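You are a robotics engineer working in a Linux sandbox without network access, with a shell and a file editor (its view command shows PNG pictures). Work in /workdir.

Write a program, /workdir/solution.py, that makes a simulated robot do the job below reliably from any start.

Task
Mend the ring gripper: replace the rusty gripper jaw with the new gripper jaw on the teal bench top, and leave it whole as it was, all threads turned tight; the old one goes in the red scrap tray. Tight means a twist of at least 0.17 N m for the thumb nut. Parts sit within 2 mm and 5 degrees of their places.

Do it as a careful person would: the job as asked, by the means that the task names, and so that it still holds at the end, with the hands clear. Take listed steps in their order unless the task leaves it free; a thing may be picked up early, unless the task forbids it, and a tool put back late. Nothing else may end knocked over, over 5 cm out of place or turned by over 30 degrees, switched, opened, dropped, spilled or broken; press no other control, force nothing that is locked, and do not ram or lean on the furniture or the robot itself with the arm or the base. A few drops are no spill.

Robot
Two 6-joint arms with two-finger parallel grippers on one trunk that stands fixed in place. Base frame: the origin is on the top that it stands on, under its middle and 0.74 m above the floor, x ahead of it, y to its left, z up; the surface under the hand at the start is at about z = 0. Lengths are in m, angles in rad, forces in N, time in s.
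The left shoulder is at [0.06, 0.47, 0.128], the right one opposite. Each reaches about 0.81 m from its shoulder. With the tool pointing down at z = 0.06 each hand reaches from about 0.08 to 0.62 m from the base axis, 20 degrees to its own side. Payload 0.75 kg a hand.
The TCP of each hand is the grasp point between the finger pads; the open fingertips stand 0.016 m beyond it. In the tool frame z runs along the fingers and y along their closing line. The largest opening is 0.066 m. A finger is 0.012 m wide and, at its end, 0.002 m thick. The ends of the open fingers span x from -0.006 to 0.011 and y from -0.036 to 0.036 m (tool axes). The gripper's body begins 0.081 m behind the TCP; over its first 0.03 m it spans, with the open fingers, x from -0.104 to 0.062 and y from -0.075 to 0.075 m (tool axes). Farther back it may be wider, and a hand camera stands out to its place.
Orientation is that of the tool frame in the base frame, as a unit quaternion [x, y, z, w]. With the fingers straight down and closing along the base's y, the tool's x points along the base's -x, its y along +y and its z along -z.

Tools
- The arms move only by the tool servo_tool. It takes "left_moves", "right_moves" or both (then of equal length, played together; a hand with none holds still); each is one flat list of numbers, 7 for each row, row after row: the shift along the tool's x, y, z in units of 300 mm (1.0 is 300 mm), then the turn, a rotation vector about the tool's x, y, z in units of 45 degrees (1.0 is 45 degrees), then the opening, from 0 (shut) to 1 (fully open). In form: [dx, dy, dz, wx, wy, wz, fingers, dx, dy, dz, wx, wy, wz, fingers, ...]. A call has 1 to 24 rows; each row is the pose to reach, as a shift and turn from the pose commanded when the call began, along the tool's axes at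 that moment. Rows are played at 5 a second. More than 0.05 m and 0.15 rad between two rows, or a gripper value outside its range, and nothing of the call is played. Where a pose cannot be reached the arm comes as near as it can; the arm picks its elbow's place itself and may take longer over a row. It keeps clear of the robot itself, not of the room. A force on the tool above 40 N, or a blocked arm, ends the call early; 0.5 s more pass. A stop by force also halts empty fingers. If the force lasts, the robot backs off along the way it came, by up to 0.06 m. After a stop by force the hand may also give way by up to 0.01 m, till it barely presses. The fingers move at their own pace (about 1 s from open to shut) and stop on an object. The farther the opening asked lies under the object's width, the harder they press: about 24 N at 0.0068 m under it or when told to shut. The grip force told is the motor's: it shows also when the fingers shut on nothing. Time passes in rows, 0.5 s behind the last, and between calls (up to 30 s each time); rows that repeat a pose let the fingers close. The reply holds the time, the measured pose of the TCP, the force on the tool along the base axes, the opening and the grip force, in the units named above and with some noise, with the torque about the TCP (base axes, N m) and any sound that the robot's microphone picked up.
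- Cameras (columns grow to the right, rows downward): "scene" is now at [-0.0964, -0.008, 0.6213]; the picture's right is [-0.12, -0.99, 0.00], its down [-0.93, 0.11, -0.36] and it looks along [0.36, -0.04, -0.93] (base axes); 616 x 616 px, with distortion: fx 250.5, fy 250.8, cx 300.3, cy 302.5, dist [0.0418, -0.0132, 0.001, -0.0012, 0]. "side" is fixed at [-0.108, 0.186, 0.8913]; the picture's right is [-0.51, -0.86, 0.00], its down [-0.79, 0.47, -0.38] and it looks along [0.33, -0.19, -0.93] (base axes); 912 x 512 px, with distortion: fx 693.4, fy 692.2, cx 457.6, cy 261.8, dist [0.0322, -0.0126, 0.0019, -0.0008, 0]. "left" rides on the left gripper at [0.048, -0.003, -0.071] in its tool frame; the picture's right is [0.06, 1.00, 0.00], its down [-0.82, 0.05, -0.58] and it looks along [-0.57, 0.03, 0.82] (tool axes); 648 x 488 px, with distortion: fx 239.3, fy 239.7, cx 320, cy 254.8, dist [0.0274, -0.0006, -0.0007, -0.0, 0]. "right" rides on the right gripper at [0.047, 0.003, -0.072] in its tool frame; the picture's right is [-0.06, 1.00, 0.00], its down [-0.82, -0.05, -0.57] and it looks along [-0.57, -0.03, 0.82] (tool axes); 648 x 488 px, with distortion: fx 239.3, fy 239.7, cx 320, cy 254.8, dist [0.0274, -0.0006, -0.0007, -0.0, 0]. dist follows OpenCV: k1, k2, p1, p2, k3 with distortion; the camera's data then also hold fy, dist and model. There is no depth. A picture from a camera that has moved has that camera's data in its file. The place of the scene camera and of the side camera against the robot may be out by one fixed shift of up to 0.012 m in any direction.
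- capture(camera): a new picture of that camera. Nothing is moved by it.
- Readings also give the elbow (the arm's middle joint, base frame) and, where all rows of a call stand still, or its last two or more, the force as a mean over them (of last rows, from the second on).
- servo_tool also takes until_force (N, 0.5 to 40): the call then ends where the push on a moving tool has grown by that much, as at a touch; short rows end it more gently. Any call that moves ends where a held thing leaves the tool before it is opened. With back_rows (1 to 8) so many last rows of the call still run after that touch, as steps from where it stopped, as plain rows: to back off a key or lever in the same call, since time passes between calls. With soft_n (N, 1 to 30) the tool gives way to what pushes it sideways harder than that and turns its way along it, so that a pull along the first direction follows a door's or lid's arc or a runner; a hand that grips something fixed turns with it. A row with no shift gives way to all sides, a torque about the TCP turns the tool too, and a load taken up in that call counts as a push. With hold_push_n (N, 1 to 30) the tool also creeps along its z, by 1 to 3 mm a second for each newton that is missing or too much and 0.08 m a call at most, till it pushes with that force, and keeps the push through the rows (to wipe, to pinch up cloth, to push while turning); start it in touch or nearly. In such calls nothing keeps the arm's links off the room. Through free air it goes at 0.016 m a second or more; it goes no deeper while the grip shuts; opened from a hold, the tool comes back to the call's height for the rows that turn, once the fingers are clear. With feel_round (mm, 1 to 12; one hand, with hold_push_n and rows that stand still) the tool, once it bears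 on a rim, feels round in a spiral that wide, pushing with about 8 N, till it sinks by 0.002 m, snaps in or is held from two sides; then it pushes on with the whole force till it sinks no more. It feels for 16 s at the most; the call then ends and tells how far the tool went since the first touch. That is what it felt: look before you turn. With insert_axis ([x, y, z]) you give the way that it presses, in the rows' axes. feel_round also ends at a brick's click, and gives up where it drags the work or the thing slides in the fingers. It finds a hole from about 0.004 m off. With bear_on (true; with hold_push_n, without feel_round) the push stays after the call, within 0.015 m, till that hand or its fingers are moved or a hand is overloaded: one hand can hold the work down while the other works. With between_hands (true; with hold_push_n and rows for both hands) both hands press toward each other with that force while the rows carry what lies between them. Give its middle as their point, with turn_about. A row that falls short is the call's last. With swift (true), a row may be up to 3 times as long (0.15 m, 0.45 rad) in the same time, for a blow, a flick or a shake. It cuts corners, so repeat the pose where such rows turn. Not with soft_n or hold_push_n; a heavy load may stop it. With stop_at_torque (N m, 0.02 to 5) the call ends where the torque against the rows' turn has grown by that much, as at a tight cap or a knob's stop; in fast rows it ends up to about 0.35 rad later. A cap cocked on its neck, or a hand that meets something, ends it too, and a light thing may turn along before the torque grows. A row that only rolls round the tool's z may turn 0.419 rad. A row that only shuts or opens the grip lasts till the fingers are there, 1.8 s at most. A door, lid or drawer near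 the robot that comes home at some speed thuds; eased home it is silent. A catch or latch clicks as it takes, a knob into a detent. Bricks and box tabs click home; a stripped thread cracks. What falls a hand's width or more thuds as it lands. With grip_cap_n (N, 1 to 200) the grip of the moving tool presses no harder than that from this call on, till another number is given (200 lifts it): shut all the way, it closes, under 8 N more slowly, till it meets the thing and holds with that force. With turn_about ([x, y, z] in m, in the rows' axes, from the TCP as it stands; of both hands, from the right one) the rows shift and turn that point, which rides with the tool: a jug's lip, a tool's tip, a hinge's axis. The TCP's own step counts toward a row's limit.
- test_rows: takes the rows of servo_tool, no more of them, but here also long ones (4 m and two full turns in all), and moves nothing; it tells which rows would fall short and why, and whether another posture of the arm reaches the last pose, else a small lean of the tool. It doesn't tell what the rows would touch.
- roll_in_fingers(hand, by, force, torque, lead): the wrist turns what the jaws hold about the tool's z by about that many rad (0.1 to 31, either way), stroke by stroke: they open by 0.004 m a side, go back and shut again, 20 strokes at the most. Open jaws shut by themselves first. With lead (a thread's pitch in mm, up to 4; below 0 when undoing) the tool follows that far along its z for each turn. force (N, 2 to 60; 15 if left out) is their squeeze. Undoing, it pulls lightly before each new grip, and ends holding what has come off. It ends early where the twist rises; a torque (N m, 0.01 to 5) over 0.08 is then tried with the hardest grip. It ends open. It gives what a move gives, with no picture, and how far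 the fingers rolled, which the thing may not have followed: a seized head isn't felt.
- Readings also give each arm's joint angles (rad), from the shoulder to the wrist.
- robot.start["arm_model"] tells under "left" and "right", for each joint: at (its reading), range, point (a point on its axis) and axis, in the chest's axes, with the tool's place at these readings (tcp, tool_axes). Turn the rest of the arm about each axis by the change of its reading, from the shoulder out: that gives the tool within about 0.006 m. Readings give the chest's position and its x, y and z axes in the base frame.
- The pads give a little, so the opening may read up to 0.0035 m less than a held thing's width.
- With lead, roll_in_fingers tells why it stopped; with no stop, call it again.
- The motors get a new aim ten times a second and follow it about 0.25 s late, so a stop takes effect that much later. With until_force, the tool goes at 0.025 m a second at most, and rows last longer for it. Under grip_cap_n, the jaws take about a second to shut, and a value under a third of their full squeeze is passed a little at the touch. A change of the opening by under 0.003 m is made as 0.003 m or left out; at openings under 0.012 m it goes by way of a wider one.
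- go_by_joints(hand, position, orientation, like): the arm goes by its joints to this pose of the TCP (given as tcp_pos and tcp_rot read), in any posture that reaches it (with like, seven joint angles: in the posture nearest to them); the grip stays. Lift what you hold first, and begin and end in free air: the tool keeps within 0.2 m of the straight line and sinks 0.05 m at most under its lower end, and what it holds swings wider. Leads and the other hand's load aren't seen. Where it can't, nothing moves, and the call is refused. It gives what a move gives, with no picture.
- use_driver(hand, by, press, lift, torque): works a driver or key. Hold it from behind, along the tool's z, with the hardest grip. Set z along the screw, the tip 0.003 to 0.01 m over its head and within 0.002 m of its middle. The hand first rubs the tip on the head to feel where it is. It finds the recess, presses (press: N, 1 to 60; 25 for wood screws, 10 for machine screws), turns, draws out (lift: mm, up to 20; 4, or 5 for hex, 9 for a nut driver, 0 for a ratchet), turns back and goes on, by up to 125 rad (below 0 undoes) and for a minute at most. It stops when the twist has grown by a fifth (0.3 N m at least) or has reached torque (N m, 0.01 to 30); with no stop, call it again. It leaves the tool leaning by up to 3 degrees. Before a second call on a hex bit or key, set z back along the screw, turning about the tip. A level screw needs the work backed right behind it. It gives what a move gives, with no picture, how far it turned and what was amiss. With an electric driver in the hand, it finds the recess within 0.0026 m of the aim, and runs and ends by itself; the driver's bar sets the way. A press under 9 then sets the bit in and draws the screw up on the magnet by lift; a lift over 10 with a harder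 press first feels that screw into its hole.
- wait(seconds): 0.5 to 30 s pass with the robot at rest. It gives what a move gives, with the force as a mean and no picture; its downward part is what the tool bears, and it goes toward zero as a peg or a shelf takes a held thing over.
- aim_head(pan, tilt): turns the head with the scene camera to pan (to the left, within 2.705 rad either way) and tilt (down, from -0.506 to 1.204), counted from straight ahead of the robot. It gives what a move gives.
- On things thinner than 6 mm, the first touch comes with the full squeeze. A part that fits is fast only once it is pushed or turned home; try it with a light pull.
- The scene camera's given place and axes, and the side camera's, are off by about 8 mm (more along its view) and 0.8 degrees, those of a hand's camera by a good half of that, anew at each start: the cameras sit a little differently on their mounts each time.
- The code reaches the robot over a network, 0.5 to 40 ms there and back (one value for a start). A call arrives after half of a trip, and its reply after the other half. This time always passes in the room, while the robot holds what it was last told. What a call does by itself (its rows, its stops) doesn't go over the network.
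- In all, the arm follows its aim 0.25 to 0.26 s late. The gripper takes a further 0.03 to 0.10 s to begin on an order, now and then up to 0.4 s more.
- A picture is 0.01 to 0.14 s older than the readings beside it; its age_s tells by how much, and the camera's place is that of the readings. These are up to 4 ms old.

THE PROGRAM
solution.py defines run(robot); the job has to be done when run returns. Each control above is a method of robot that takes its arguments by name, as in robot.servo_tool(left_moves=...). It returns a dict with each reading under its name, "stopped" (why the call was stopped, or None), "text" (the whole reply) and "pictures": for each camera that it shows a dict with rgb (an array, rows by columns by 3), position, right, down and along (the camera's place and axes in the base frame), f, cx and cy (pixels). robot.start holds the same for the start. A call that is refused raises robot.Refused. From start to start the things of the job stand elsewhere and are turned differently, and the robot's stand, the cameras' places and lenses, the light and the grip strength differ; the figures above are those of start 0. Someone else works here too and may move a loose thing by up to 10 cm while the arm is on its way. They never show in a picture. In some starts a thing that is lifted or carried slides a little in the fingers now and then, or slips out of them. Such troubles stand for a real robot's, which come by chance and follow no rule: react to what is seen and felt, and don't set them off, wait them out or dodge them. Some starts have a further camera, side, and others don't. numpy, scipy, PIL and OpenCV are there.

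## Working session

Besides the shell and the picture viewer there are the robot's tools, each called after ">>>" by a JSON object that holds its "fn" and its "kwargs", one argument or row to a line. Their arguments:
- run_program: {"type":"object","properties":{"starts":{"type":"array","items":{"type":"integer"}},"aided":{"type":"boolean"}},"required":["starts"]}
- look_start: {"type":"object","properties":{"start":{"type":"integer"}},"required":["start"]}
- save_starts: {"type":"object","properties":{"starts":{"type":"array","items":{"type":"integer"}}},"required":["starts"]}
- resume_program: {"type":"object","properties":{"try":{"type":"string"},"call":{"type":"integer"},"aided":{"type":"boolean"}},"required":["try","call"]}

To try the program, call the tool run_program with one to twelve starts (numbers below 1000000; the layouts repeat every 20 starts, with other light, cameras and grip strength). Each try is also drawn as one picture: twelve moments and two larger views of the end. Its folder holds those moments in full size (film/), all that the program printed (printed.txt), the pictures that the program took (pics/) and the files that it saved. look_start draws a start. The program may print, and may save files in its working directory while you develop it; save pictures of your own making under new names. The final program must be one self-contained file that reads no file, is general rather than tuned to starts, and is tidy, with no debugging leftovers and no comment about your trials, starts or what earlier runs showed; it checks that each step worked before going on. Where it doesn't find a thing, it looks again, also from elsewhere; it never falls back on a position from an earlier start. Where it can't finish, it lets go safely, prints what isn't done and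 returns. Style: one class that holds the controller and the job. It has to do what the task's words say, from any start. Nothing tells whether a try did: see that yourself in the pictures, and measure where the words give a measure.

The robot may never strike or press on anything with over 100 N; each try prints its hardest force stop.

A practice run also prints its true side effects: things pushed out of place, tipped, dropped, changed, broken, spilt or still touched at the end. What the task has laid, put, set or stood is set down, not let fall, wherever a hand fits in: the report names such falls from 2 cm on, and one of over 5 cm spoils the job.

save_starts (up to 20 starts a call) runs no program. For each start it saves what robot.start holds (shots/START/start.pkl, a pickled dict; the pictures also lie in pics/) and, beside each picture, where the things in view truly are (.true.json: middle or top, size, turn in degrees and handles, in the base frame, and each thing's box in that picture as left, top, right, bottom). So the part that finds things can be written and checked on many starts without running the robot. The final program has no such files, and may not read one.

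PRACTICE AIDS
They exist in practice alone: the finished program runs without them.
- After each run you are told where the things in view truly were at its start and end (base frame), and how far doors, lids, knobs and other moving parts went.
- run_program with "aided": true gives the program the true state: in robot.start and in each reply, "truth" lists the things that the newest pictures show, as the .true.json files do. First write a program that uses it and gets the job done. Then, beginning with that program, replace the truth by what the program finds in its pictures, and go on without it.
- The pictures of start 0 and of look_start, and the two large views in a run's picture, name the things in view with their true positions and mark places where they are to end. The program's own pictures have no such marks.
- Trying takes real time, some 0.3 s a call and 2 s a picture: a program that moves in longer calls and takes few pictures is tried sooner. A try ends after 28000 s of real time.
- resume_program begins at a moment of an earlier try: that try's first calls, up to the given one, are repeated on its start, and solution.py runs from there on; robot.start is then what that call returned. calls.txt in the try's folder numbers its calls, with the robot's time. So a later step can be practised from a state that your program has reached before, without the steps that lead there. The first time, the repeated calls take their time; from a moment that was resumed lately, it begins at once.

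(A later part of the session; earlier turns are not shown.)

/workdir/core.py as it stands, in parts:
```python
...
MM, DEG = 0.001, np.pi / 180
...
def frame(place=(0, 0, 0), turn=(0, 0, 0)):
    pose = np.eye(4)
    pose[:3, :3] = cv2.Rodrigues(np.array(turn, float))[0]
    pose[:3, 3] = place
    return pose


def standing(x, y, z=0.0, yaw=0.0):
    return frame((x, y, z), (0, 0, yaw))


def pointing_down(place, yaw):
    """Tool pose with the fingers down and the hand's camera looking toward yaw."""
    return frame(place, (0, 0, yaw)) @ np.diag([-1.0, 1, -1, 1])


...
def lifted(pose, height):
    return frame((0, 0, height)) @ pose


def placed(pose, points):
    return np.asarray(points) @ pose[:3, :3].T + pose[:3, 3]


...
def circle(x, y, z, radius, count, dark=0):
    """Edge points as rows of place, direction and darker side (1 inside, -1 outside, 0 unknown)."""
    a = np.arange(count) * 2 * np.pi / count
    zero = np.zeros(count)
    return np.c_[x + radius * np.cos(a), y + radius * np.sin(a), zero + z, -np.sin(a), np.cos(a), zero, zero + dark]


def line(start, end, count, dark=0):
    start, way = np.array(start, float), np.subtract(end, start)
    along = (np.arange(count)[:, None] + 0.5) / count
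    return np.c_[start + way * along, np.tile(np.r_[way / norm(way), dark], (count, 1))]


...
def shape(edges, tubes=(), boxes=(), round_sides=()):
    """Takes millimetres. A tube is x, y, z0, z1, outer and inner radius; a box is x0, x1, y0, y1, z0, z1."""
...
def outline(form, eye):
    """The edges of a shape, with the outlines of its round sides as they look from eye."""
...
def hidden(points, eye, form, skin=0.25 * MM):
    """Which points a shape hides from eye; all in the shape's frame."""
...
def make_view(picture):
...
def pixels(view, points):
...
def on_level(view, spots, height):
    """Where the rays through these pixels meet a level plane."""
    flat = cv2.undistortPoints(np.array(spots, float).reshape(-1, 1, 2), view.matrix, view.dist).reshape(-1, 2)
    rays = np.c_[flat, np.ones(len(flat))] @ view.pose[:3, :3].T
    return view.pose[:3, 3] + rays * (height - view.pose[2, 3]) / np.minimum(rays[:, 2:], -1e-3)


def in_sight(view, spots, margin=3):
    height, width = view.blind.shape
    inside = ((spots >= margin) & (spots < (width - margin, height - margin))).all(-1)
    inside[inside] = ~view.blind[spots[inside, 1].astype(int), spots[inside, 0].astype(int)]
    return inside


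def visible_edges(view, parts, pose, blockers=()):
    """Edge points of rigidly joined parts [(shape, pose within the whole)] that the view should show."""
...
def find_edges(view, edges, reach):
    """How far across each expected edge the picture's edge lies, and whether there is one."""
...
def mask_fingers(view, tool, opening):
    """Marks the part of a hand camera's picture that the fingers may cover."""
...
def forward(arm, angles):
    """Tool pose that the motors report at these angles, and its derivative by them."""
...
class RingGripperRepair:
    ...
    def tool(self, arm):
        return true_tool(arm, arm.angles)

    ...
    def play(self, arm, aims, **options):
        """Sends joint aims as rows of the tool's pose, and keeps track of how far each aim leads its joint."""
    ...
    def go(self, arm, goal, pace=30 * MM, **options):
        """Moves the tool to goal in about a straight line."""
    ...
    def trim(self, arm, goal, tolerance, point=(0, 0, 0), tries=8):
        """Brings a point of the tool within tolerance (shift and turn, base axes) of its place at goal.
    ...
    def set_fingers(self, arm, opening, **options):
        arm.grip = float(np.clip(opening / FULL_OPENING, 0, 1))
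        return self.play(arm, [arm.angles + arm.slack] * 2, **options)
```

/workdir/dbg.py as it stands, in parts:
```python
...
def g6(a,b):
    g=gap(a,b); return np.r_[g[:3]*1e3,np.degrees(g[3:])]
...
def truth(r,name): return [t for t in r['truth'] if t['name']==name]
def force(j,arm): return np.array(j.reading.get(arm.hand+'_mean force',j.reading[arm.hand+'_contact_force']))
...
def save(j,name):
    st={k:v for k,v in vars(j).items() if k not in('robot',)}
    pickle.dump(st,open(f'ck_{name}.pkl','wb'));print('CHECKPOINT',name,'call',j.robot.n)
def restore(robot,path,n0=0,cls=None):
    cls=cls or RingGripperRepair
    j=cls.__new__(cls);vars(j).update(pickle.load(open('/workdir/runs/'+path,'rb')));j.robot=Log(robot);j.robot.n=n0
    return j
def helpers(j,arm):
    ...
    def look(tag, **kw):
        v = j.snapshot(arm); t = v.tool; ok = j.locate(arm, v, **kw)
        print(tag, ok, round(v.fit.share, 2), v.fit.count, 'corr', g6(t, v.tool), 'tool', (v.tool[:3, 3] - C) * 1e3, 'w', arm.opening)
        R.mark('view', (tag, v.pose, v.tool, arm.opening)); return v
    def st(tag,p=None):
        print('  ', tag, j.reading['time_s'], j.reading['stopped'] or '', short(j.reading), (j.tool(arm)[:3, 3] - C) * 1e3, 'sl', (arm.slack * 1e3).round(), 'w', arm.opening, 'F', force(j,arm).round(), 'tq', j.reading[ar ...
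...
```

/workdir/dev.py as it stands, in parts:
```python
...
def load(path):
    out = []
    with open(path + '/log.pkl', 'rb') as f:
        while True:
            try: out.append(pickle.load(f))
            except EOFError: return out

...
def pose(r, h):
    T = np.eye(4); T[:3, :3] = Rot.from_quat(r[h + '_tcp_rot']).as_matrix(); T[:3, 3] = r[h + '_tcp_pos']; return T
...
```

View /workdir/v/m.png

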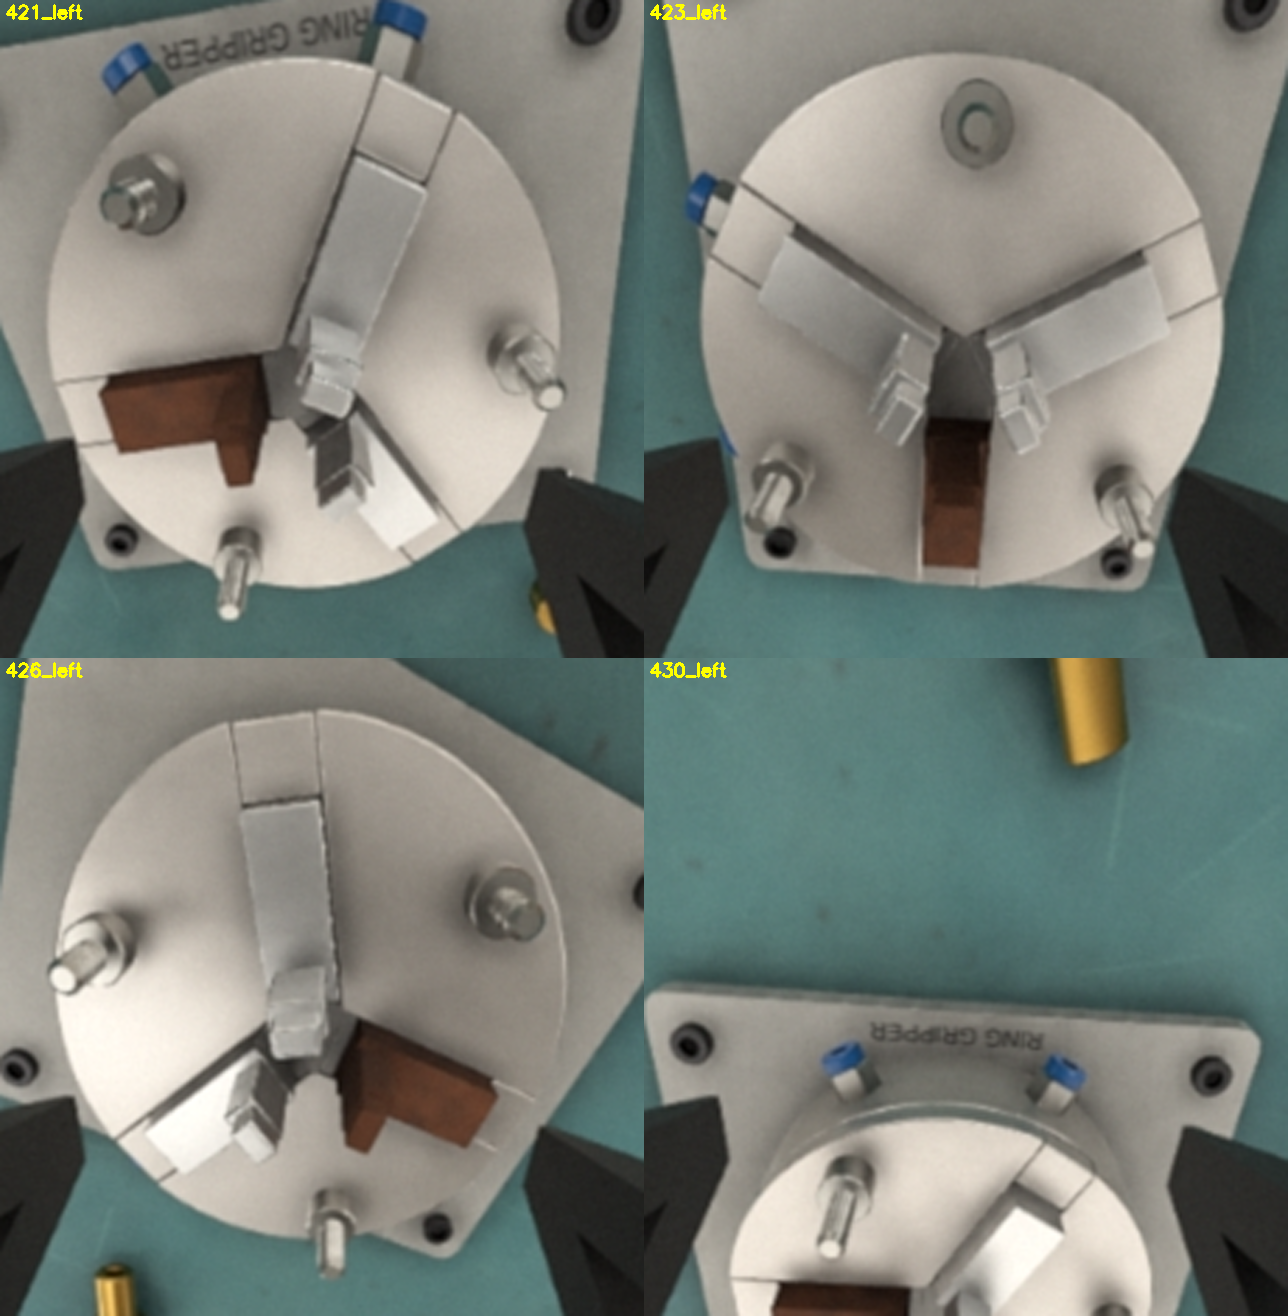

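```bash
cd /workdir
cat > geo.py <<'EOF'
"""dev: load calibrated views of a run, overlay wireframes, triangulate"""
from dbg import *
def views(run):
    out=[];last=None
    for kind,a,b,c in load('/workdir/runs/'+run):
        if kind=='capture': last=b
        elif kind=='mark' and a=='view':
            hand=list(last['pictures'])[0]
            v=make_view(last['pictures'][hand]);v.tag,v.pose,v.tool,v.opening=b[:4];v.truth=last.get('truth');v.hand=hand
            mask_fingers(v,v.tool,v.opening);out.append(v)
    return out
def wire(v,segs,pose,centre,half=100,s=4,col=(0,255,0)):
    c=pixels(v,placed(pose,np.array([centre])*MM))[0]
    x0,y0=int(c[0]-half),int(c[1]-half)
    M=np.array([[s,0,-(x0-.5)*s-.5],[0,s,-(y0-.5)*s-.5]],float)
    im=cv2.warpAffine(np.ascontiguousarray(v.rgb[...,::-1]),M,(2*half*s,2*half*s),flags=cv2.INTER_CUBIC)
    for seg in segs:
        p=pixels(v,placed(pose,np.array(seg,float)*MM))@M[:,:2].T+M[:,2]
        for u in p: cv2.circle(im,tuple(np.round(u).astype(int)),1,col,-1)
    return im,M
def tri(obs,pose=np.eye(4)):
    A=np.zeros((3,3));b=np.zeros(3)
    for v,u in obs:
        o=v.pose[:3,3];d=on_level(v,[u],o[2]-.1)[0]-o;d/=norm(d);P=np.eye(3)-np.outer(d,d);A+=P;b+=P@o
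    p=np.linalg.solve(A,b)
    return placed(inv(pose),p)*1e3,[np.round(pixels(v,p[None])[0]-u,1) for v,u in obs]
def tile(ims,cols,out='/workdir/v/m.png'):
    while len(ims)%cols: ims.append(np.zeros_like(ims[0]))
    cv2.imwrite(out,np.vstack([np.hstack(ims[i:i+cols]) for i in range(0,len(ims),cols)]))
EOF
python3 - <<'EOF'
from geo import *
V=views('008_start7');print([(i,v.tag) for i,v in enumerate(V)])
F=standing(.25,.03)
a,b,c,d,e=V[-5:]
def P(x,y,k):
    return np.array([205+((x-(k%2)*644)+.5)/2.8-.5,45+((y-(k//2)*658)+.5)/2.8-.5])
# stud tops
print('stud90',tri([(a,P(549,395,0)),(b,P(977,125,1)),(c,P(524,921,2))],F))
print('stud330',tri([(a,P(231,607,0)),(b,P(1141,546,1)),(c,P(66,976,2))],F))
print('stud210',tri([(a,P(122,209,0)),(b,P(764,517,1)),(c,P(331,1262,2)),(e,P(831,1245,3))],F))
# 150 slot outer corners, 30 slot corners
print('slot30 outer a',tri([(b,P(1201,220,1)),(c,P(318,711,2))],F))
print('slot30 outer b',tri([(b,P(1220,294,1)),(c,P(231,722,2))],F))
print('slot150 outer',tri([(a,P(455,110,0)),(b,P(738,183,1)),(e,P(1096,1171,3))],F))
print('slot150 outer',tri([(a,P(381,72,0)),(b,P(709,253,1)),(e,P(1044,1139,3))],F))
print('apex90',tri([(b,P(965,340,1)),(c,P(338,1005,2))],F))
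print('jaw150 top outer',tri([(a,P(427,192,0)),(b,P(789,236,1)),(e,P(1058,1238,3))],F))
print('jaw150 top outer',tri([(a,P(356,156,0)),(b,P(759,297,1)),(e,P(1008,1203,3))],F))
print('jaw30 top outer',tri([(b,P(1168,331,1)),(c,P(243,808,2))],F))
print('jaw30 top outer',tri([(b,P(1149,264,1)),(c,P(321,800,2))],F))
print('jaw30 tip',tri([(b,P(1023,431,1)),(c,P(297,1042,2)),(a,P(342,500,0))],F))
print('jaw150 tip',tri([(b,P(897,420,1)),(c,P(254,1137,2)),(a,P(329,398,0))],F))
EOF
```

```text
[(0, 'bare'), (1, 'bare'), (2, 'above'), (3, 'at'), (4, 'shut'), (5, 'up'), (6, 'up'), (7, 'up'), (8, 'carry'), (9, 'down'), (10, 'left'), (11, 'left'), (12, 'bare'), (13, 'bare'), (14, 'bare'), (15, 'bare'), (16, 'bare'), (17, 'above'), (18, 'at'), (19, 'shut'), (20, 'up'), (21, 'up'), (22, 'up'), (23, 'carry'), (24, 'down'), (25, 'left'), (26, 'left'), (27, 'bare'), (28, 'bare'), (29, 'bare'), (30, 'bare'), (31, 'bare')]
stud90 (array([  8.52,  24.73, 125.39]), [array([-20.5,  74.5]), array([23.9, 93.1]), array([-142.7,   59.6])])
stud330 (array([ 14.32,  11.25, 132.81]), [array([59.8, 27.9]), array([-19.5,  -3.5]), array([64.5, 50.2])])
stud210 (array([-38.38, -22.46,  75.5 ]), [array([0.7, 0.6]), array([-0.1,  0.3]), array([0.5, 0.3]), array([ 0.5, -0.4])])
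slot30 outer a (array([54.56, 25.23,  6.97]), [array([-4.3,  6.2]), array([-4.6, -7.1])])
slot30 outer b (array([42.26, 27.89, 78.89]), [array([ 4.8, -4.1]), array([3.2, 7.1])])
slot150 outer (array([-43.61,  33.59,  48.94]), [array([-0.2, -0.5]), array([-0.1, -0.9]), array([-0.5,  0.3])])
slot150 outer (array([-50.81,  21.  ,  48.59]), [array([-0.3, -0.8]), array([ 0.4, -0.1]), array([0.1, 0.3])])
apex90 (array([-0.88, -5.74,  7.4 ]), [array([-2.2,  3.8]), array([-2.4, -3.6])])
jaw150 top outer (array([-32.44,  26.4 ,  59.79]), [array([-0.9,  1. ]), array([-0. ,  0.9]), array([ 1.4, -0.4])])
jaw150 top outer (array([-39.48,  14.77,  57.25]), [array([-0.8,  0.4]), array([0.6, 1.6]), array([ 1.9, -0.5])])
jaw30 top outer (array([34.03, 22.8 , 83.18]), [array([ 4.4, -4. ]), array([2.9, 6.3])])
jaw30 top outer (array([40.52, 17.77, 22.63]), [array([-3.8,  5.4]), array([-3.9, -6. ])])
jaw30 tip (array([ 9.99,  5.5 , 89.23]), [array([-1.5, -0.7]), array([ 0.1, -0.6]), array([-0.4,  1.1])])
jaw150 tip (array([-9.56,  5.88, 89.31]), [array([ 1.3, -0.4]), array([-0.1,  0.8]), array([-0.2, -0.5])])
```

```bash
cd /workdir && cat >> geo.py <<'EOF'
def bundle(build,P,V,poses,iters=(4,3,2,1.5,1.5),free=None,blockers=None):
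    """build(P)->shape ; fits the parameter dict P over views V with object poses"""
    keys=free or list(P)
    for reach in iters:
        A=[];B=[];form=build(P)
        ders=[]
        for k in keys:
            Q=dict(P);Q[k]+=.01;ders.append(build(Q))
        for i,(v,pose) in enumerate(zip(V,poses)):
            eye=placed(inv(pose),v.pose[:3,3]);E=outline(form,eye)
            pts=placed(pose,E[:,:3]);sp=pixels(v,pts);ok=in_sight(v,sp)&~hidden(E[:,:3],eye,form)
            for f,w in (blockers[i] if blockers else ()):
                ok&=~hidden(placed(inv(w),pts),placed(inv(w),v.pose[:3,3]),f)
            if not ok.any(): continue
            al=pixels(v,pts+1e-4*E[:,3:6]@pose[:3,:3].T)-sp;ac=al[:,::-1]*(-1,1)/norm(al,axis=1,keepdims=True)
            e=Record(points=pts[ok],spots=sp[ok],across=ac[ok],dark=E[ok,6]);off,found=find_edges(v,e,reach)
            J=np.stack([((pixels(v,placed(pose,outline(d,eye)[:,:3]))-sp)*ac).sum(1)[ok]/.01 for d in ders],1)
            A.append(J[found]);B.append(off[found])
        A=np.vstack(A);B=np.concatenate(B);x=np.zeros(len(keys))
        for _ in range(5):
            w=1/(1+((B-A@x)/(reach/4))**2);H=A.T@(A*w[:,None])+np.eye(len(keys))*.3;x=np.linalg.solve(H,A.T@(w*B))
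        for k,d in zip(keys,x): P[k]+=d
    sd=np.sqrt(np.diag(inv(H)))*.5
    print(' '.join(f'{k}={P[k]:.2f}({s:.2f})' for k,s in zip(keys,sd)),'inl',(abs(B-A@x)<.7).mean().round(2),len(B))
    return P
def turned(edges,a):
    R=standing(0,0,0,a)[:3,:3];e=np.array(edges);e[:,:3]=e[:,:3]@R.T;e[:,3:6]=e[:,3:6]@R.T;return e
def show(v,parts,pose,centre,half=100,s=4,blockers=()):
    im,M=wire(v,[],pose,centre,half,s)
    e=visible_edges(v,parts,pose,blockers);off,found=find_edges(v,e,2)
    for u,ok in zip(e.spots@M[:,:2].T+M[:,2],found&(abs(off)<.8)): cv2.circle(im,tuple(u.round().astype(int)),1,(0,255,0) if ok else (255,0,255),-1)
    return im
EOF
cat > an10.py <<'EOF'
from geo import *
V=views('008_start7');F=standing(.25,.03)
def rect(x0,x1,y,z,n,m): return np.vstack([line((x0+.5,y,z),(x1-.5,y,z),n),line((x0+.5,-y,z),(x1-.5,-y,z),n),line((x0,-y+.5,z),(x0,y-.5,z),m),line((x1,-y+.5,z),(x1,y-.5,z),m)])
def build(P):
    g=Record(**P);E=[circle(0,0,g.top,g.R,90)]
    for p in np.array(STUDS)/MM: E+=[circle(*p,g.sptop,g.spr,14),circle(*p,g.sttop,g.str,10)]
    for a in SLOTS:
        e=[line((43,s*g.slot,g.top),(54,s*g.slot,g.top),6) for s in (1,-1)]
        e+=[line((22,s*g.jw,g.jtop),(41,s*g.jw,g.jtop),10) for s in (1,-1)]+[line((g.jout,-6,g.jtop),(g.jout,6,g.jtop),6)]
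        if a<4: e+=[rect(g.t0,g.t1,g.tw,g.ttop,4,4)]
        E.append(turned(np.vstack(e),a))
    return shape(E,tubes=[(0,0,9,g.top,g.R,0)])
P=dict(top=49.,R=55.,sptop=60.,spr=6.,sttop=76.,str=3.,slot=7.3,jw=7.,jtop=58.,jout=41.5,t0=8.5,t1=14.5,tw=4.,ttop=90.)
W=V[-5:]
P=bundle(build,P,W,[F]*5)
tile([show(v,[(build(P),np.eye(4))],F,(0,0,60),105,3) for v in W[:3]+W[4:]],2)
EOF
python3 an10.py
```

```text
top=49.56(0.05) R=55.05(0.02) sptop=59.93(0.10) spr=6.02(0.03) sttop=76.77(0.08) str=3.02(0.03) slot=6.86(0.03) jw=6.98(0.02) jtop=59.55(0.05) jout=42.14(0.04) t0=8.86(0.06) t1=13.97(0.06) tw=4.11(0.05) ttop=89.80(0.06) inl 0.81 1435
```

View /workdir/v/m.png

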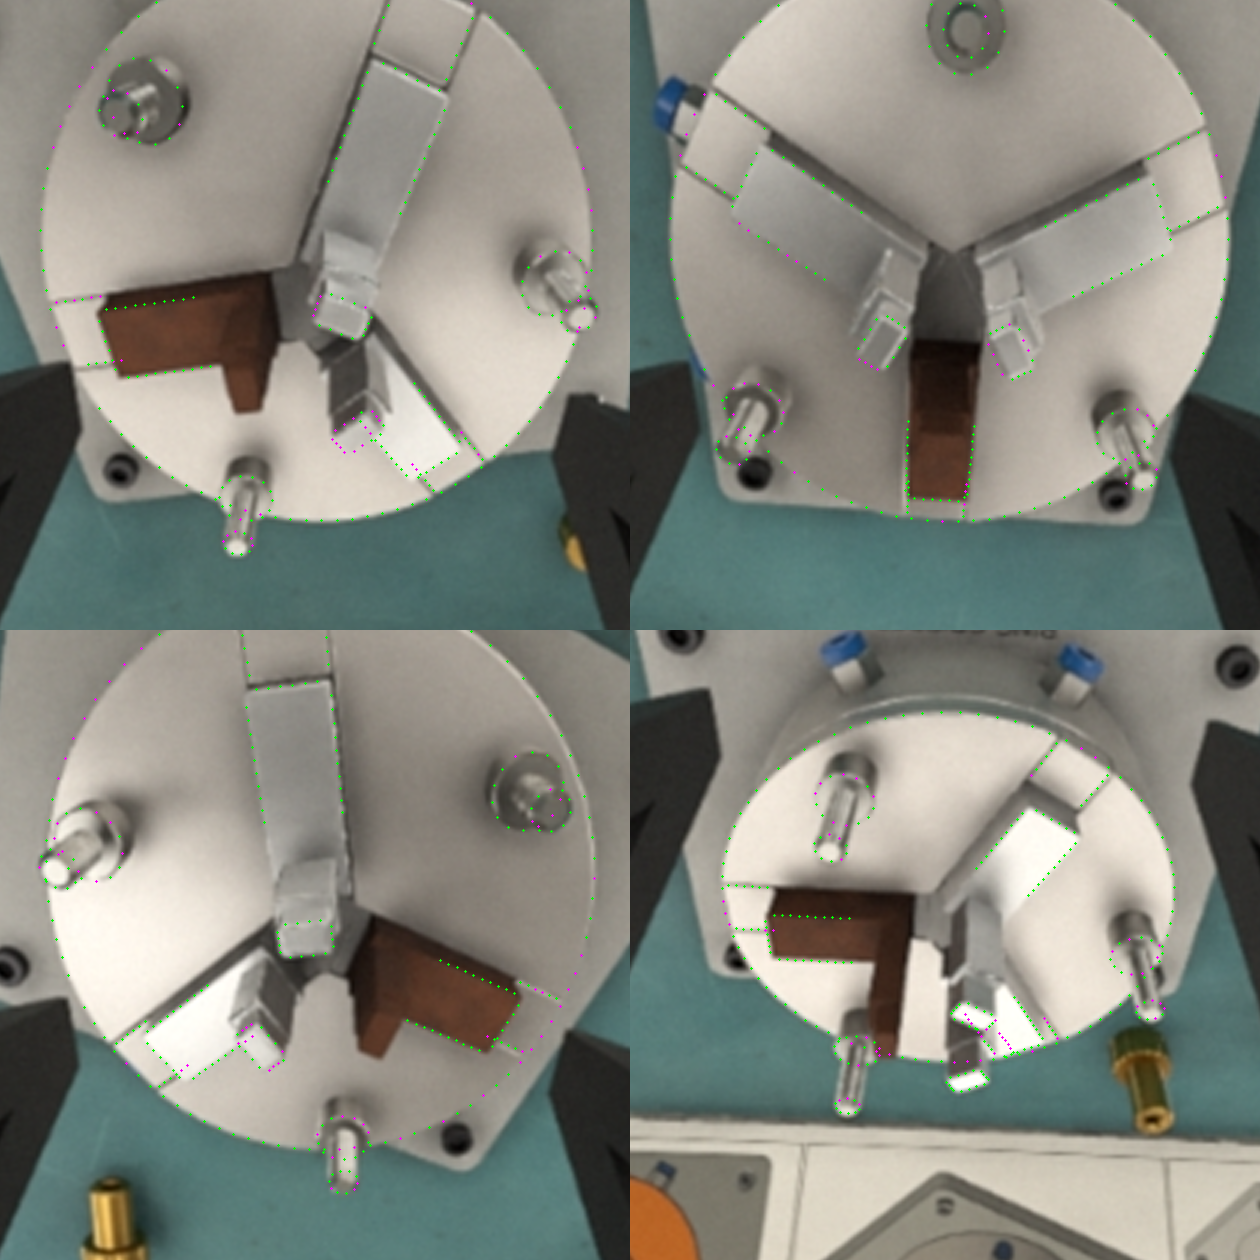

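```bash
cd /workdir && cat > an11.py <<'EOF'
from geo import *
V=views('008_start7');F=standing(.25,.03)
def ring(P):
    g=Record(**P);E=[circle(g.x,g.y,g.top,g.R,70),circle(g.x,g.y,g.ctop,g.cr,40),circle(g.x,g.y,g.ctop,g.bore,40)]
    for p in np.array(STUDS)/MM: 
        q=standing(0,0,0,g.yaw*DEG)[:2,:2]@p*g.pr/45;E+=[circle(g.x+q[0],g.y+q[1],g.top,g.hole,16)]
    return shape(E,tubes=[(g.x,g.y,0,g.ctop,g.cr,g.bore)])
P=dict(x=0.,y=0.,yaw=0.,top=4.,R=55.,ctop=20.,cr=25.9,bore=22.5,hole=3.6,pr=45.)
W=V[9:12];pose=standing(.241,.268)
P=bundle(ring,P,W,[pose]*3,iters=(6,4,3,2,1.5,1.5))
ims=[show(v,[(ring(P),np.eye(4))],pose,(0,0,10),140,2) for v in W[:2]]
P=dict(x=0.,y=0.,yaw=0.,top=5.,R=55.,ctop=24.,cr=22.,bore=18.3,hole=3.6,pr=45.)
W=V[24:27];pose=standing(.117,.22)
P=bundle(ring,P,W,[pose]*3,iters=(6,4,3,2,1.5,1.5))
ims+=[show(v,[(ring(P),np.eye(4))],pose,(0,0,10),140,2) for v in W[:2]]
tile(ims,2)
EOF
python3 an11.py
```

```text
x=0.07(0.02) y=0.96(0.08) yaw=-0.36(0.06) top=3.76(0.26) R=55.40(0.10) ctop=19.91(0.22) cr=25.93(0.06) bore=22.50(0.05) hole=3.19(0.03) pr=45.36(0.09) inl 0.93 424
x=-0.24(0.03) y=0.58(0.10) yaw=0.09(0.07) top=5.79(0.32) R=54.83(0.12) ctop=24.72(0.26) cr=21.68(0.06) bore=18.25(0.05) hole=3.18(0.04) pr=44.97(0.11) inl 0.75 400
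```

View /workdir/v/m.png

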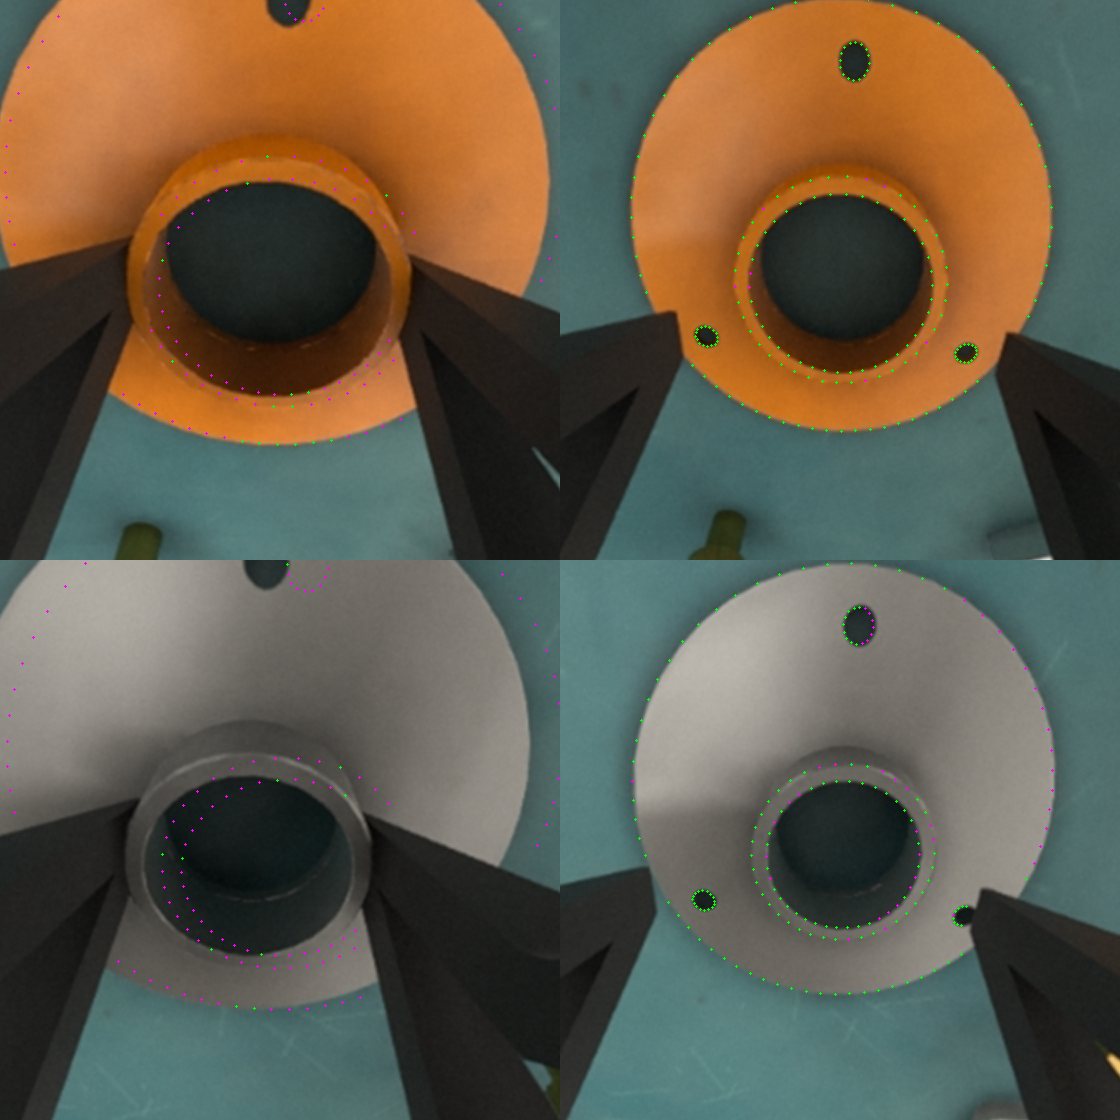

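```bash
cd /workdir
cat > solution.py <<'EOF'
import sys; sys.path.insert(0, '/workdir')
from dbg import *
def tr(j,name): 
    t=truth(j.reading,name); return [(x['centre'],x['yaw'],x['tilt']) for x in t]
def run(robot):
    j = restore(robot,'008_start7/ck_coveroff.pkl',386); arm=j.arms['left']; C=j.fixture[:3,3]; R=j.robot; look, st = helpers(j, arm)
    tol = np.r_[.5 * MM, .5 * MM, 1.0 * MM, [.7 * DEG] * 3]
    yaw=-1.5708
    N=np.array([.324,.161,0])
    for y,d,z in ((-156,0,.09),(-156+180,0,.09),(-66,0,.09),(-66,.05,.08),(-110,.04,.08),(-20,.04,.08),(-156,.04,.08)):
        y*=DEG
        try: j.go(arm,pointing_down(N+[-d*np.cos(y),-d*np.sin(y),z+.05],y));j.go(arm,pointing_down(N+[-d*np.cos(y),-d*np.sin(y),z],y)); look('newjaw',learn=False)
        except Trouble as e: print(e)
    j.go(arm,pointing_down(N+[0,0,.14],yaw))
    g=pointing_down(C+[0,-.028,.068],yaw)
    j.set_fingers(arm,.028)
    j.go(arm,lifted(g,.06));j.go(arm,lifted(g,.02)); look('above')
    j.go(arm,g); j.trim(arm,g,tol,tries=3); look('at'); j.trim(arm,g,tol,tries=3); st('at')
    j.set_fingers(arm,0); st('shut'); look('shut'); print(tr(j,'rusty gripper jaw'))
    g=j.tool(arm)
    for dz in (.005,.012,.03):
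        j.go(arm,lifted(g,dz),pace=.005); st('up'); look('up',learn=False); print(tr(j,'rusty gripper jaw'))
    j.go(arm,lifted(g,.05)); look('up')
    for y in (-.2,-2.8): j.go(arm,pointing_down(C+[0,0,.125],y)); look('empty')
    j.go(arm,pointing_down(C+[0,-.05,.125],yaw)); look('empty')
    j.go(arm,lifted(g,.05));j.go(arm,lifted(g,.014)); look('up'); save(j,'jawup')
    for off in ((0,0),(.001,0),(.002,0),(0,-.0015),(0,.002),(-.003,0)):
        h=frame((*off,0))@g
        j.go(arm,lifted(h,.014)); j.trim(arm,lifted(h,.011),tol,tries=4); look('hover'); print('off',off,g6(g,j.tool(arm)))
        sl=forward(arm,arm.angles)[1]
        for k in range(4):
            a=arm.angles+arm.slack; a[1]+=(.035 if k==0 else 0)+.004/abs(sl[2,1]); j.play(arm,[a]); print('   ',g6(g,j.tool(arm)),force(j,arm),(arm.slack*1e3).round(),tr(j,'rusty gripper jaw'))
        look('pressed')
        j.go(arm,lifted(j.tool(arm),.014))
EOF
```

```text
(no output)
```

>>> {"fn": "resume_program", "kwargs": {
  "try": "008_start7",
  "call": 386,
  "aided": true
}}

```text
start 7: the program ran to its end; ended at 607 s after 124 calls; force stops 0; side effects: head old jaw is still touched; picture: runs/009_start7/film.png
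truly, at the start (base frame, m): gripper jaw middle [0.324, 0.161, 0.024], turned -156.0 degrees; gripper jaw middle [0.272, 0.043, 0.066], turned 30.0 degrees; gripper jaw middle [0.228, 0.043, 0.066], turned 150.0 degrees; jaw cover middle [0.25, 0.03, 0.072], turned -90.0 degrees; guard ring middle [0.25, 0.03, 0.075], turned -90.0 degrees; thumb nut middle [0.289, 0.008, 0.086], turned -90.0 degrees; thumb nut middle [0.25, 0.075, 0.086], turned -90.0 degrees; thumb nut middle [0.211, 0.008, 0.086], turned -90.0 degrees; rusty gripper jaw middle [0.25, 0.005, 0.066], turned -90.0 degrees; red scrap tray top [0.147, -0.201, 0.004], turned -96.0 degrees; leaflet middle [0.503, 0.026, 0.133], turned -90.0 degrees; scrap tray middle [0.147, -0.201, 0.015], turned -96.0 degrees
truly, at the end (base frame, m): gripper jaw middle [0.324, 0.161, 0.024], turned -156.0 degrees; gripper jaw middle [0.272, 0.043, 0.066], turned 30.0 degrees; gripper jaw middle [0.226, 0.045, 0.068], turned 150.0 degrees; jaw cover middle [0.117, 0.22, 0.012], turned -90.0 degrees; guard ring middle [0.241, 0.268, 0.01], turned -90.0 degrees; thumb nut middle [0.353, 0.106, 0.017], turned 140.0 degrees; thumb nut middle [0.201, 0.161, 0.017], turned 121.0 degrees; thumb nut middle [0.114, 0.051, 0.01], turned 119.0 degrees; rusty gripper jaw middle [0.247, 0.005, 0.082], turned -90.0 degrees; red scrap tray top [0.147, -0.201, 0.004], turned -96.0 degrees; scrap tray middle [0.147, -0.201, 0.015], turned -96.0 degrees; leaflet middle [0.504, 0.026, 0.133], turned -90.0 degrees
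 -1. -4.  2.] [([0.252, 0.005, 0.074], -90.0, 0)]
    [1.69 0.86 7.86 0.23 0.42 0.08] [-2.   5.8 10.7] [ 0. 36. -2. -1. -4.  2.] [([0.252, 0.005, 0.074], -90.0, 0)]
    [1.9  0.07 7.75 0.23 0.25 0.09] [-5.2 15.8 11.7] [-1. 41.  2.  2. -4. -0.] [([0.252, 0.004, 0.074], -90.0, 0)]
pressed False 0.0 0 corr [ 0.  0.  0.  0. -0.  0.] tool [  2.05 -28.15  73.84] w 0.0132
hover False 0.0 0 corr [ 0.  0.  0. -0. -0.  0.] tool [ -0.17 -29.23  75.24] w 0.0132
off (0, -0.0015) [-0.33 -1.01  9.16  0.42 -0.41  0.34]
    [-0.83 -0.41  8.3   0.74 -0.24  0.34] [-6.  15.1 -2.4] [ -2.  19. -12.  -1.   4.  -3.] [([0.249, 0.004, 0.074], -89.0, 1)]
    [-0.83 -0.51  8.3   0.74 -0.24  0.34] [-1.3  7.2  6.8] [ -2.  26. -11.  -1.   4.  -3.] [([0.249, 0.004, 0.074], -89.0, 1)]
    [-0.73 -0.81  8.2   0.74 -0.24  0.34] [-6.1 16.3  4.9] [-2. 33. -9. -1.  4. -3.] [([0.249, 0.003, 0.074], -89.0, 1)]
    [-0.43 -1.12  7.9   0.74 -0.24  0.34] [-4.7 14.5  8.4] [-2. 39. -7. -1.  3. -3.] [([0.249, 0.003, 0.074], -89.0, 1)]
pressed False 0.0 0 corr [ 0.  0.  0. -0. -0. -0.] tool [ -0.27 -29.33  73.98] w 0.0132
hover False 0.0 0 corr [ 0.  0.  0. -0. -0.  0.] tool [ -0.24 -25.44  74.43] w 0.0132
off (0, 0.002) [-0.4   2.78  8.35  0.15  0.33 -0.16]
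    [-0.49  2.68  7.77  0.31  0.34 -0.16] [-2.3  9.   2.7] [-1. 20. -0. -3.  1.  1.] [([0.25, 0.007, 0.074], -90.0, 0)]
    [-0.49  2.68  7.77  0.4   0.26 -0.16] [-1.   4.8  8.6] [-2. 27.  1. -1. -0.  0.] [([0.25, 0.007, 0.074], -90.0, 0)]
    [-0.48  2.58  7.68  0.48  0.18 -0.16] [-5.4 13.3  7.9] [-3. 34.  3.  1. -1. -1.] [([0.25, 0.007, 0.074], -90.0, 0)]
    [-0.48  2.48  7.48  0.48  0.18 -0.16] [-1.1  3.1 15.1] [-3. 41.  3.  1. -1. -1.] [([0.25, 0.007, 0.074], -90.0, 1)]
pressed False 0.0 0 corr [0. 0. 0. 0. 0. 0.] tool [ -0.32 -25.74  73.56] w 0.0132
hover False 0.0 0 corr [0. 0. 0. 0. 0. 0.] tool [ -3.06 -27.72  76.2 ] w 0.0132
off (-0.003, 0) [-3.21  0.5  10.11 -0.07 -0.42  0.01]
    [-2.72 -0.5   7.93  0.1  -0.42  0.01] [-5.5 13.9  2.1] [-1. 20. -2. -2. -7.  0.] [([0.247, 0.004, 0.074], -90.0, 1)]
    [-2.51 -1.    7.92  0.02 -0.5   0.01] [-3.4 11.4  4.6] [-1. 27. -0. -1. -6. -1.] [([0.247, 0.003, 0.074], -90.0, 1)]
    [-2.71 -1.    7.93  0.1  -0.42  0.01] [-5.8 13.1  9.4] [-1. 34.  1. -2. -8. -0.] [([0.248, 0.003, 0.074], -90.0, 1)]
    [-2.11 -1.7   7.71 -0.06 -0.59  0.01] [-4.6 10.  12.9] [-1. 41.  2. -0. -5. -1.] [([0.248, 0.002, 0.074], -90.0, 1)]
pressed False 0.0 0 corr [ 0.  0.  0. -0. -0.  0.] tool [ -1.96 -29.92  73.79] w 0.0132
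```

```bash
cd /workdir && head -52 runs/009_start7/printed.txt | cut -c1-200; python3 - <<'EOF'
from geo import *
V=views('009_start7');print([(i,v.tag) for i,v in enumerate(V)])
F=standing(.25,.03)
N=standing(.324,.161,0,-156*DEG)
tile([wire(v,[],N,(0,0,24),80,2)[0] for v in V if v.tag=='newjaw'],4)
tile([wire(v,[],F,(0,-20,55),80,4)[0] for v in V if v.tag=='empty']+[wire(v,[],F,(0,-20,55),80,4)[0] for v in V if v.tag=='shut'],2,'v/m2.png')
EOF
```

```text
newjaw True 0.9 46 corr [ 0.23  0.14 -0.12  0.02  0.01  0.05] tool [ 73.88 132.61  90.34] w 0.066
newjaw False 0.94 32 corr [ 0.  0.  0.  0.  0. -0.] tool [ 73.14 132.16  91.65] w 0.066
newjaw True 0.88 68 corr [ 0.39  0.28  0.04 -0.08 -0.12 -0.01] tool [ 73.94 132.26  91.69] w 0.066
newjaw True 0.93 40 corr [ 0.3   0.21 -0.23  0.06 -0.02  0.06] tool [ 53.69 176.28  81.05] w 0.066
newjaw True 0.8 70 corr [ 0.42  0.04  0.04 -0.07 -0.   -0.08] tool [ 85.81 167.1   80.68] w 0.066
newjaw False 0.73 22 corr [ 0.  0.  0. -0. -0. -0.] tool [ 36.31 141.94  80.35] w 0.066
newjaw True 0.84 46 corr [ 0.3  -0.02  0.09 -0.01  0.06  0.04] tool [110.48 147.29  80.81] w 0.066
above False 0.71 10 corr [ 0.  0.  0. -0.  0. -0.] tool [ -0.27 -29.25  88.3 ] w 0.0281
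at False 0.0 0 corr [ 0.  0.  0. -0. -0.  0.] tool [  1.07 -26.71  65.72] w 0.0281
   at 544.4  stops so far: 1, the hardest at 58 N [  1.06 -27.32  66.01] sl [ -2. -20.   5.   6.  -7.  -6.] w 0.0281 F [ 3. -9. -0.] tq 0.0 
   shut 545.8  stops so far: 1, the hardest at 58 N [  0.16 -28.22  66.08] sl [ -3. -19.   3.   1.  -2.  -5.] w 0.0132 F [  4. -12.  -0.] tq 0.06 
shut False 0.0 0 corr [ 0.  0.  0. -0. -0. -0.] tool [  0.16 -28.22  66.08] w 0.0132
[([0.25, 0.004, 0.066], -90.0, 0)]
   up 546.7  stops so far: 1, the hardest at 58 N [  0.27 -27.62  67.81] sl [ -3. -21. -10.   3.   7.  -6.] w 0.0132 F [-1.  2. -6.] tq 0.0 
up False 0.0 0 corr [ 0.  0.  0.  0. -0.  0.] tool [  0.27 -27.62  67.81] w 0.0132
[([0.25, 0.005, 0.068], -90.0, 0)]
   up 547.7  stops so far: 1, the hardest at 58 N [  0.38 -27.93  73.13] sl [ -2. -26.  -6.   2.   5.  -3.] w 0.0132 F [-1.  2. -8.] tq 0.02 
up False 0.0 0 corr [ 0.  0.  0. -0.  0.  0.] tool [  0.38 -27.93  73.13] w 0.0132
[([0.25, 0.005, 0.073], -90.0, 0)]
   up 549.1  stops so far: 1, the hardest at 58 N [  0.03 -27.96  87.96] sl [  2. -33.  -7.   1.   5.  -3.] w 0.0132 F [ 0.  1. -8.] tq 0.04 
up False 0.67 8 corr [ 0.  0.  0. -0.  0.  0.] tool [  0.03 -27.96  87.96] w 0.0132
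[([0.25, 0.005, 0.088], -90.0, 1)]
up False 0.69 25 corr [ 0.  0.  0.  0.  0. -0.] tool [ -0.09 -28.79 107.25] w 0.0132
empty True 0.92 86 corr [ 0.03  0.03  0.01 -0.01 -0.05  0.05] tool [  5.58  -0.07 116.87] w 0.0132
empty True 1.0 86 corr [-0.09  0.08  0.24  0.    0.02 -0.03] tool [ -4.04   0.49 124.87] w 0.0132
empty True 0.89 54 corr [-0.01 -0.26  0.39 -0.03 -0.    0.  ] tool [ -2.72 -50.49 127.45] w 0.0132
up False 0.62 5 corr [ 0.  0.  0. -0.  0. -0.] tool [ -0.8  -27.14  80.02] w 0.0132
CHECKPOINT jawup call 440
hover False 0.0 0 corr [ 0.  0.  0. -0. -0. -0.] tool [ -0.01 -28.04  76.42] w 0.0132
off (0, 0) [-0.16  0.18 10.34  0.16 -0.    0.09]
    [0.33 0.08 9.74 0.16 0.   0.09] [-5.3 13.2 -1. ] [-2. 19. -7. -1.  5.  2.] [([0.251, 0.004, 0.076], -90.0, 0)]
    [ 0.32 -0.03  7.08  0.48  0.17  0.01] [-6.9 15.4 -0.7] [-1. 20. -4. -2.  3.  4.] [([0.25, 0.004, 0.073], -90.0, 0)]
    [ 0.32 -0.02  6.98  0.48  0.17  0.01] [-4.9 13.2  4.6] [-1. 28. -4. -2.  3.  4.] [([0.25, 0.004, 0.073], -90.0, 0)]
    [0.   0.28 0.16 1.12 0.51 0.16] [-3.8  5.8  4.6] [-1. 21. -2. -4.  3.  2.] [([0.25, 0.005, 0.066], -90.0, 1)]
pressed False 0.0 0 corr [ 0.  0.  0. -0. -0. -0.] tool [  0.16 -27.94  66.24] w 0.0132
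hover False 0.0 0 corr [ 0.  0.  0.  0. -0.  0.] tool [  1.36 -28.15  74.82] w 0.0132
off (0.001, 0) [1.2  0.07 8.74 0.07 0.25 0.09]
    [ 1.41  0.67  7.96  0.32  0.18 -0.32] [-4.   8.9  3.5] [-0. 21.  1. -2.  5.  4.] [([0.252, 0.005, 0.074], -90.0, 0)]
    [ 1.41  0.67  7.96  0.32  0.18 -0.32] [-3.   7.8  6.5] [-0. 29.  1. -2.  5.  4.] [([0.252, 0.005, 0.074], -90.0, 0)]
    [ 1.41  0.67  7.95  0.24  0.09 -0.32] [-2.9  8.3 10.2] [-1. 38. -1. -1.  8.  3.] [([0.252, 0.005, 0.074], -90.0, 0)]
    [ 1.41  0.67  7.87  0.4   0.1  -0.32] [-5.  12.6 11.8] [-1. 44.  2. -0.  4.  3.] [([0.251, 0.005, 0.074], -90.0, 0)]
pressed False 0.0 0 corr [ 0.  0.  0. -0. -0.  0.] tool [  1.57 -27.55  73.95] w 0.0132
hover False 0.0 0 corr [ 0.  0.  0.  0. -0. -0.] tool [  1.85 -28.16  76.21] w 0.0132
off (0.002, 0) [ 1.7   0.06 10.13 -0.01  0.33  0.08]
    [1.68 0.66 8.84 0.07 0.42 0.08] [-2.9  3.2  1.9] [ 0. 22. -2. -2. -3.  2.] [([0.252, 0.005, 0.075], -90.0, 0)]
    [1.69 0.96 7.96 0.23 0.42 0.08] [-5.2 14.4  3.2] [ 0. 28. -2. -1. -4.  2.] [([0.252, 0.005, 0.074], -90.0, 0)]
    [1.69 0.86 7.86 0.23 0.42 0.08] [-2.   5.8 10.7] [ 0. 36. -2. -1. -4.  2.] [([0.252, 0.005, 0.074], -90.0, 0)]
    [1.9  0.07 7.75 0.23 0.25 0.09] [-5.2 15.8 11.7] [-1. 41.  2.  2. -4. -0.] [([0.252, 0.004, 0.074], -90.0, 0)]
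pressed False 0.0 0 corr [ 0.  0.  0.  0. -0.  0.] tool [  2.05 -28.15  73.84] w 0.0132
hover False 0.0 0 corr [ 0.  0.  0. -0. -0.  0.] tool [ -0.17 -29.23  75.24] w 0.0132
off (0, -0.0015) [-0.33 -1.01  9.16  0.42 -0.41  0.34]
    [-0.83 -0.41  8.3   0.74 -0.24  0.34] [-6.  15.1 -2.4] [ -2.  19. -12.  -1.   4.  -3.] [([0.249, 0.004, 0.074], -89.0, 1)]
[(0, 'newjaw'), (1, 'newjaw'), (2, 'newjaw'), (3, 'newjaw'), (4, 'newjaw'), (5, 'newjaw'), (6, 'newjaw'), (7, 'above'), (8, 'at'), (9, 'shut'), (10, 'up'), (11, 'up'), (12, 'up'), (13, 'up'), (14, 'empty'), (15, 'empty'), (16, 'empty'), (17, 'up'), (18, 'hover'), (19, 'pressed'), (20, 'hover'), (21, 'pressed'), (22, 'hover'), (23, 'pressed'), (24, 'hover'), (25, 'pressed'), (26, 'hover'), (27, 'pressed'), (28, 'hover'), (29, 'pressed')]
```

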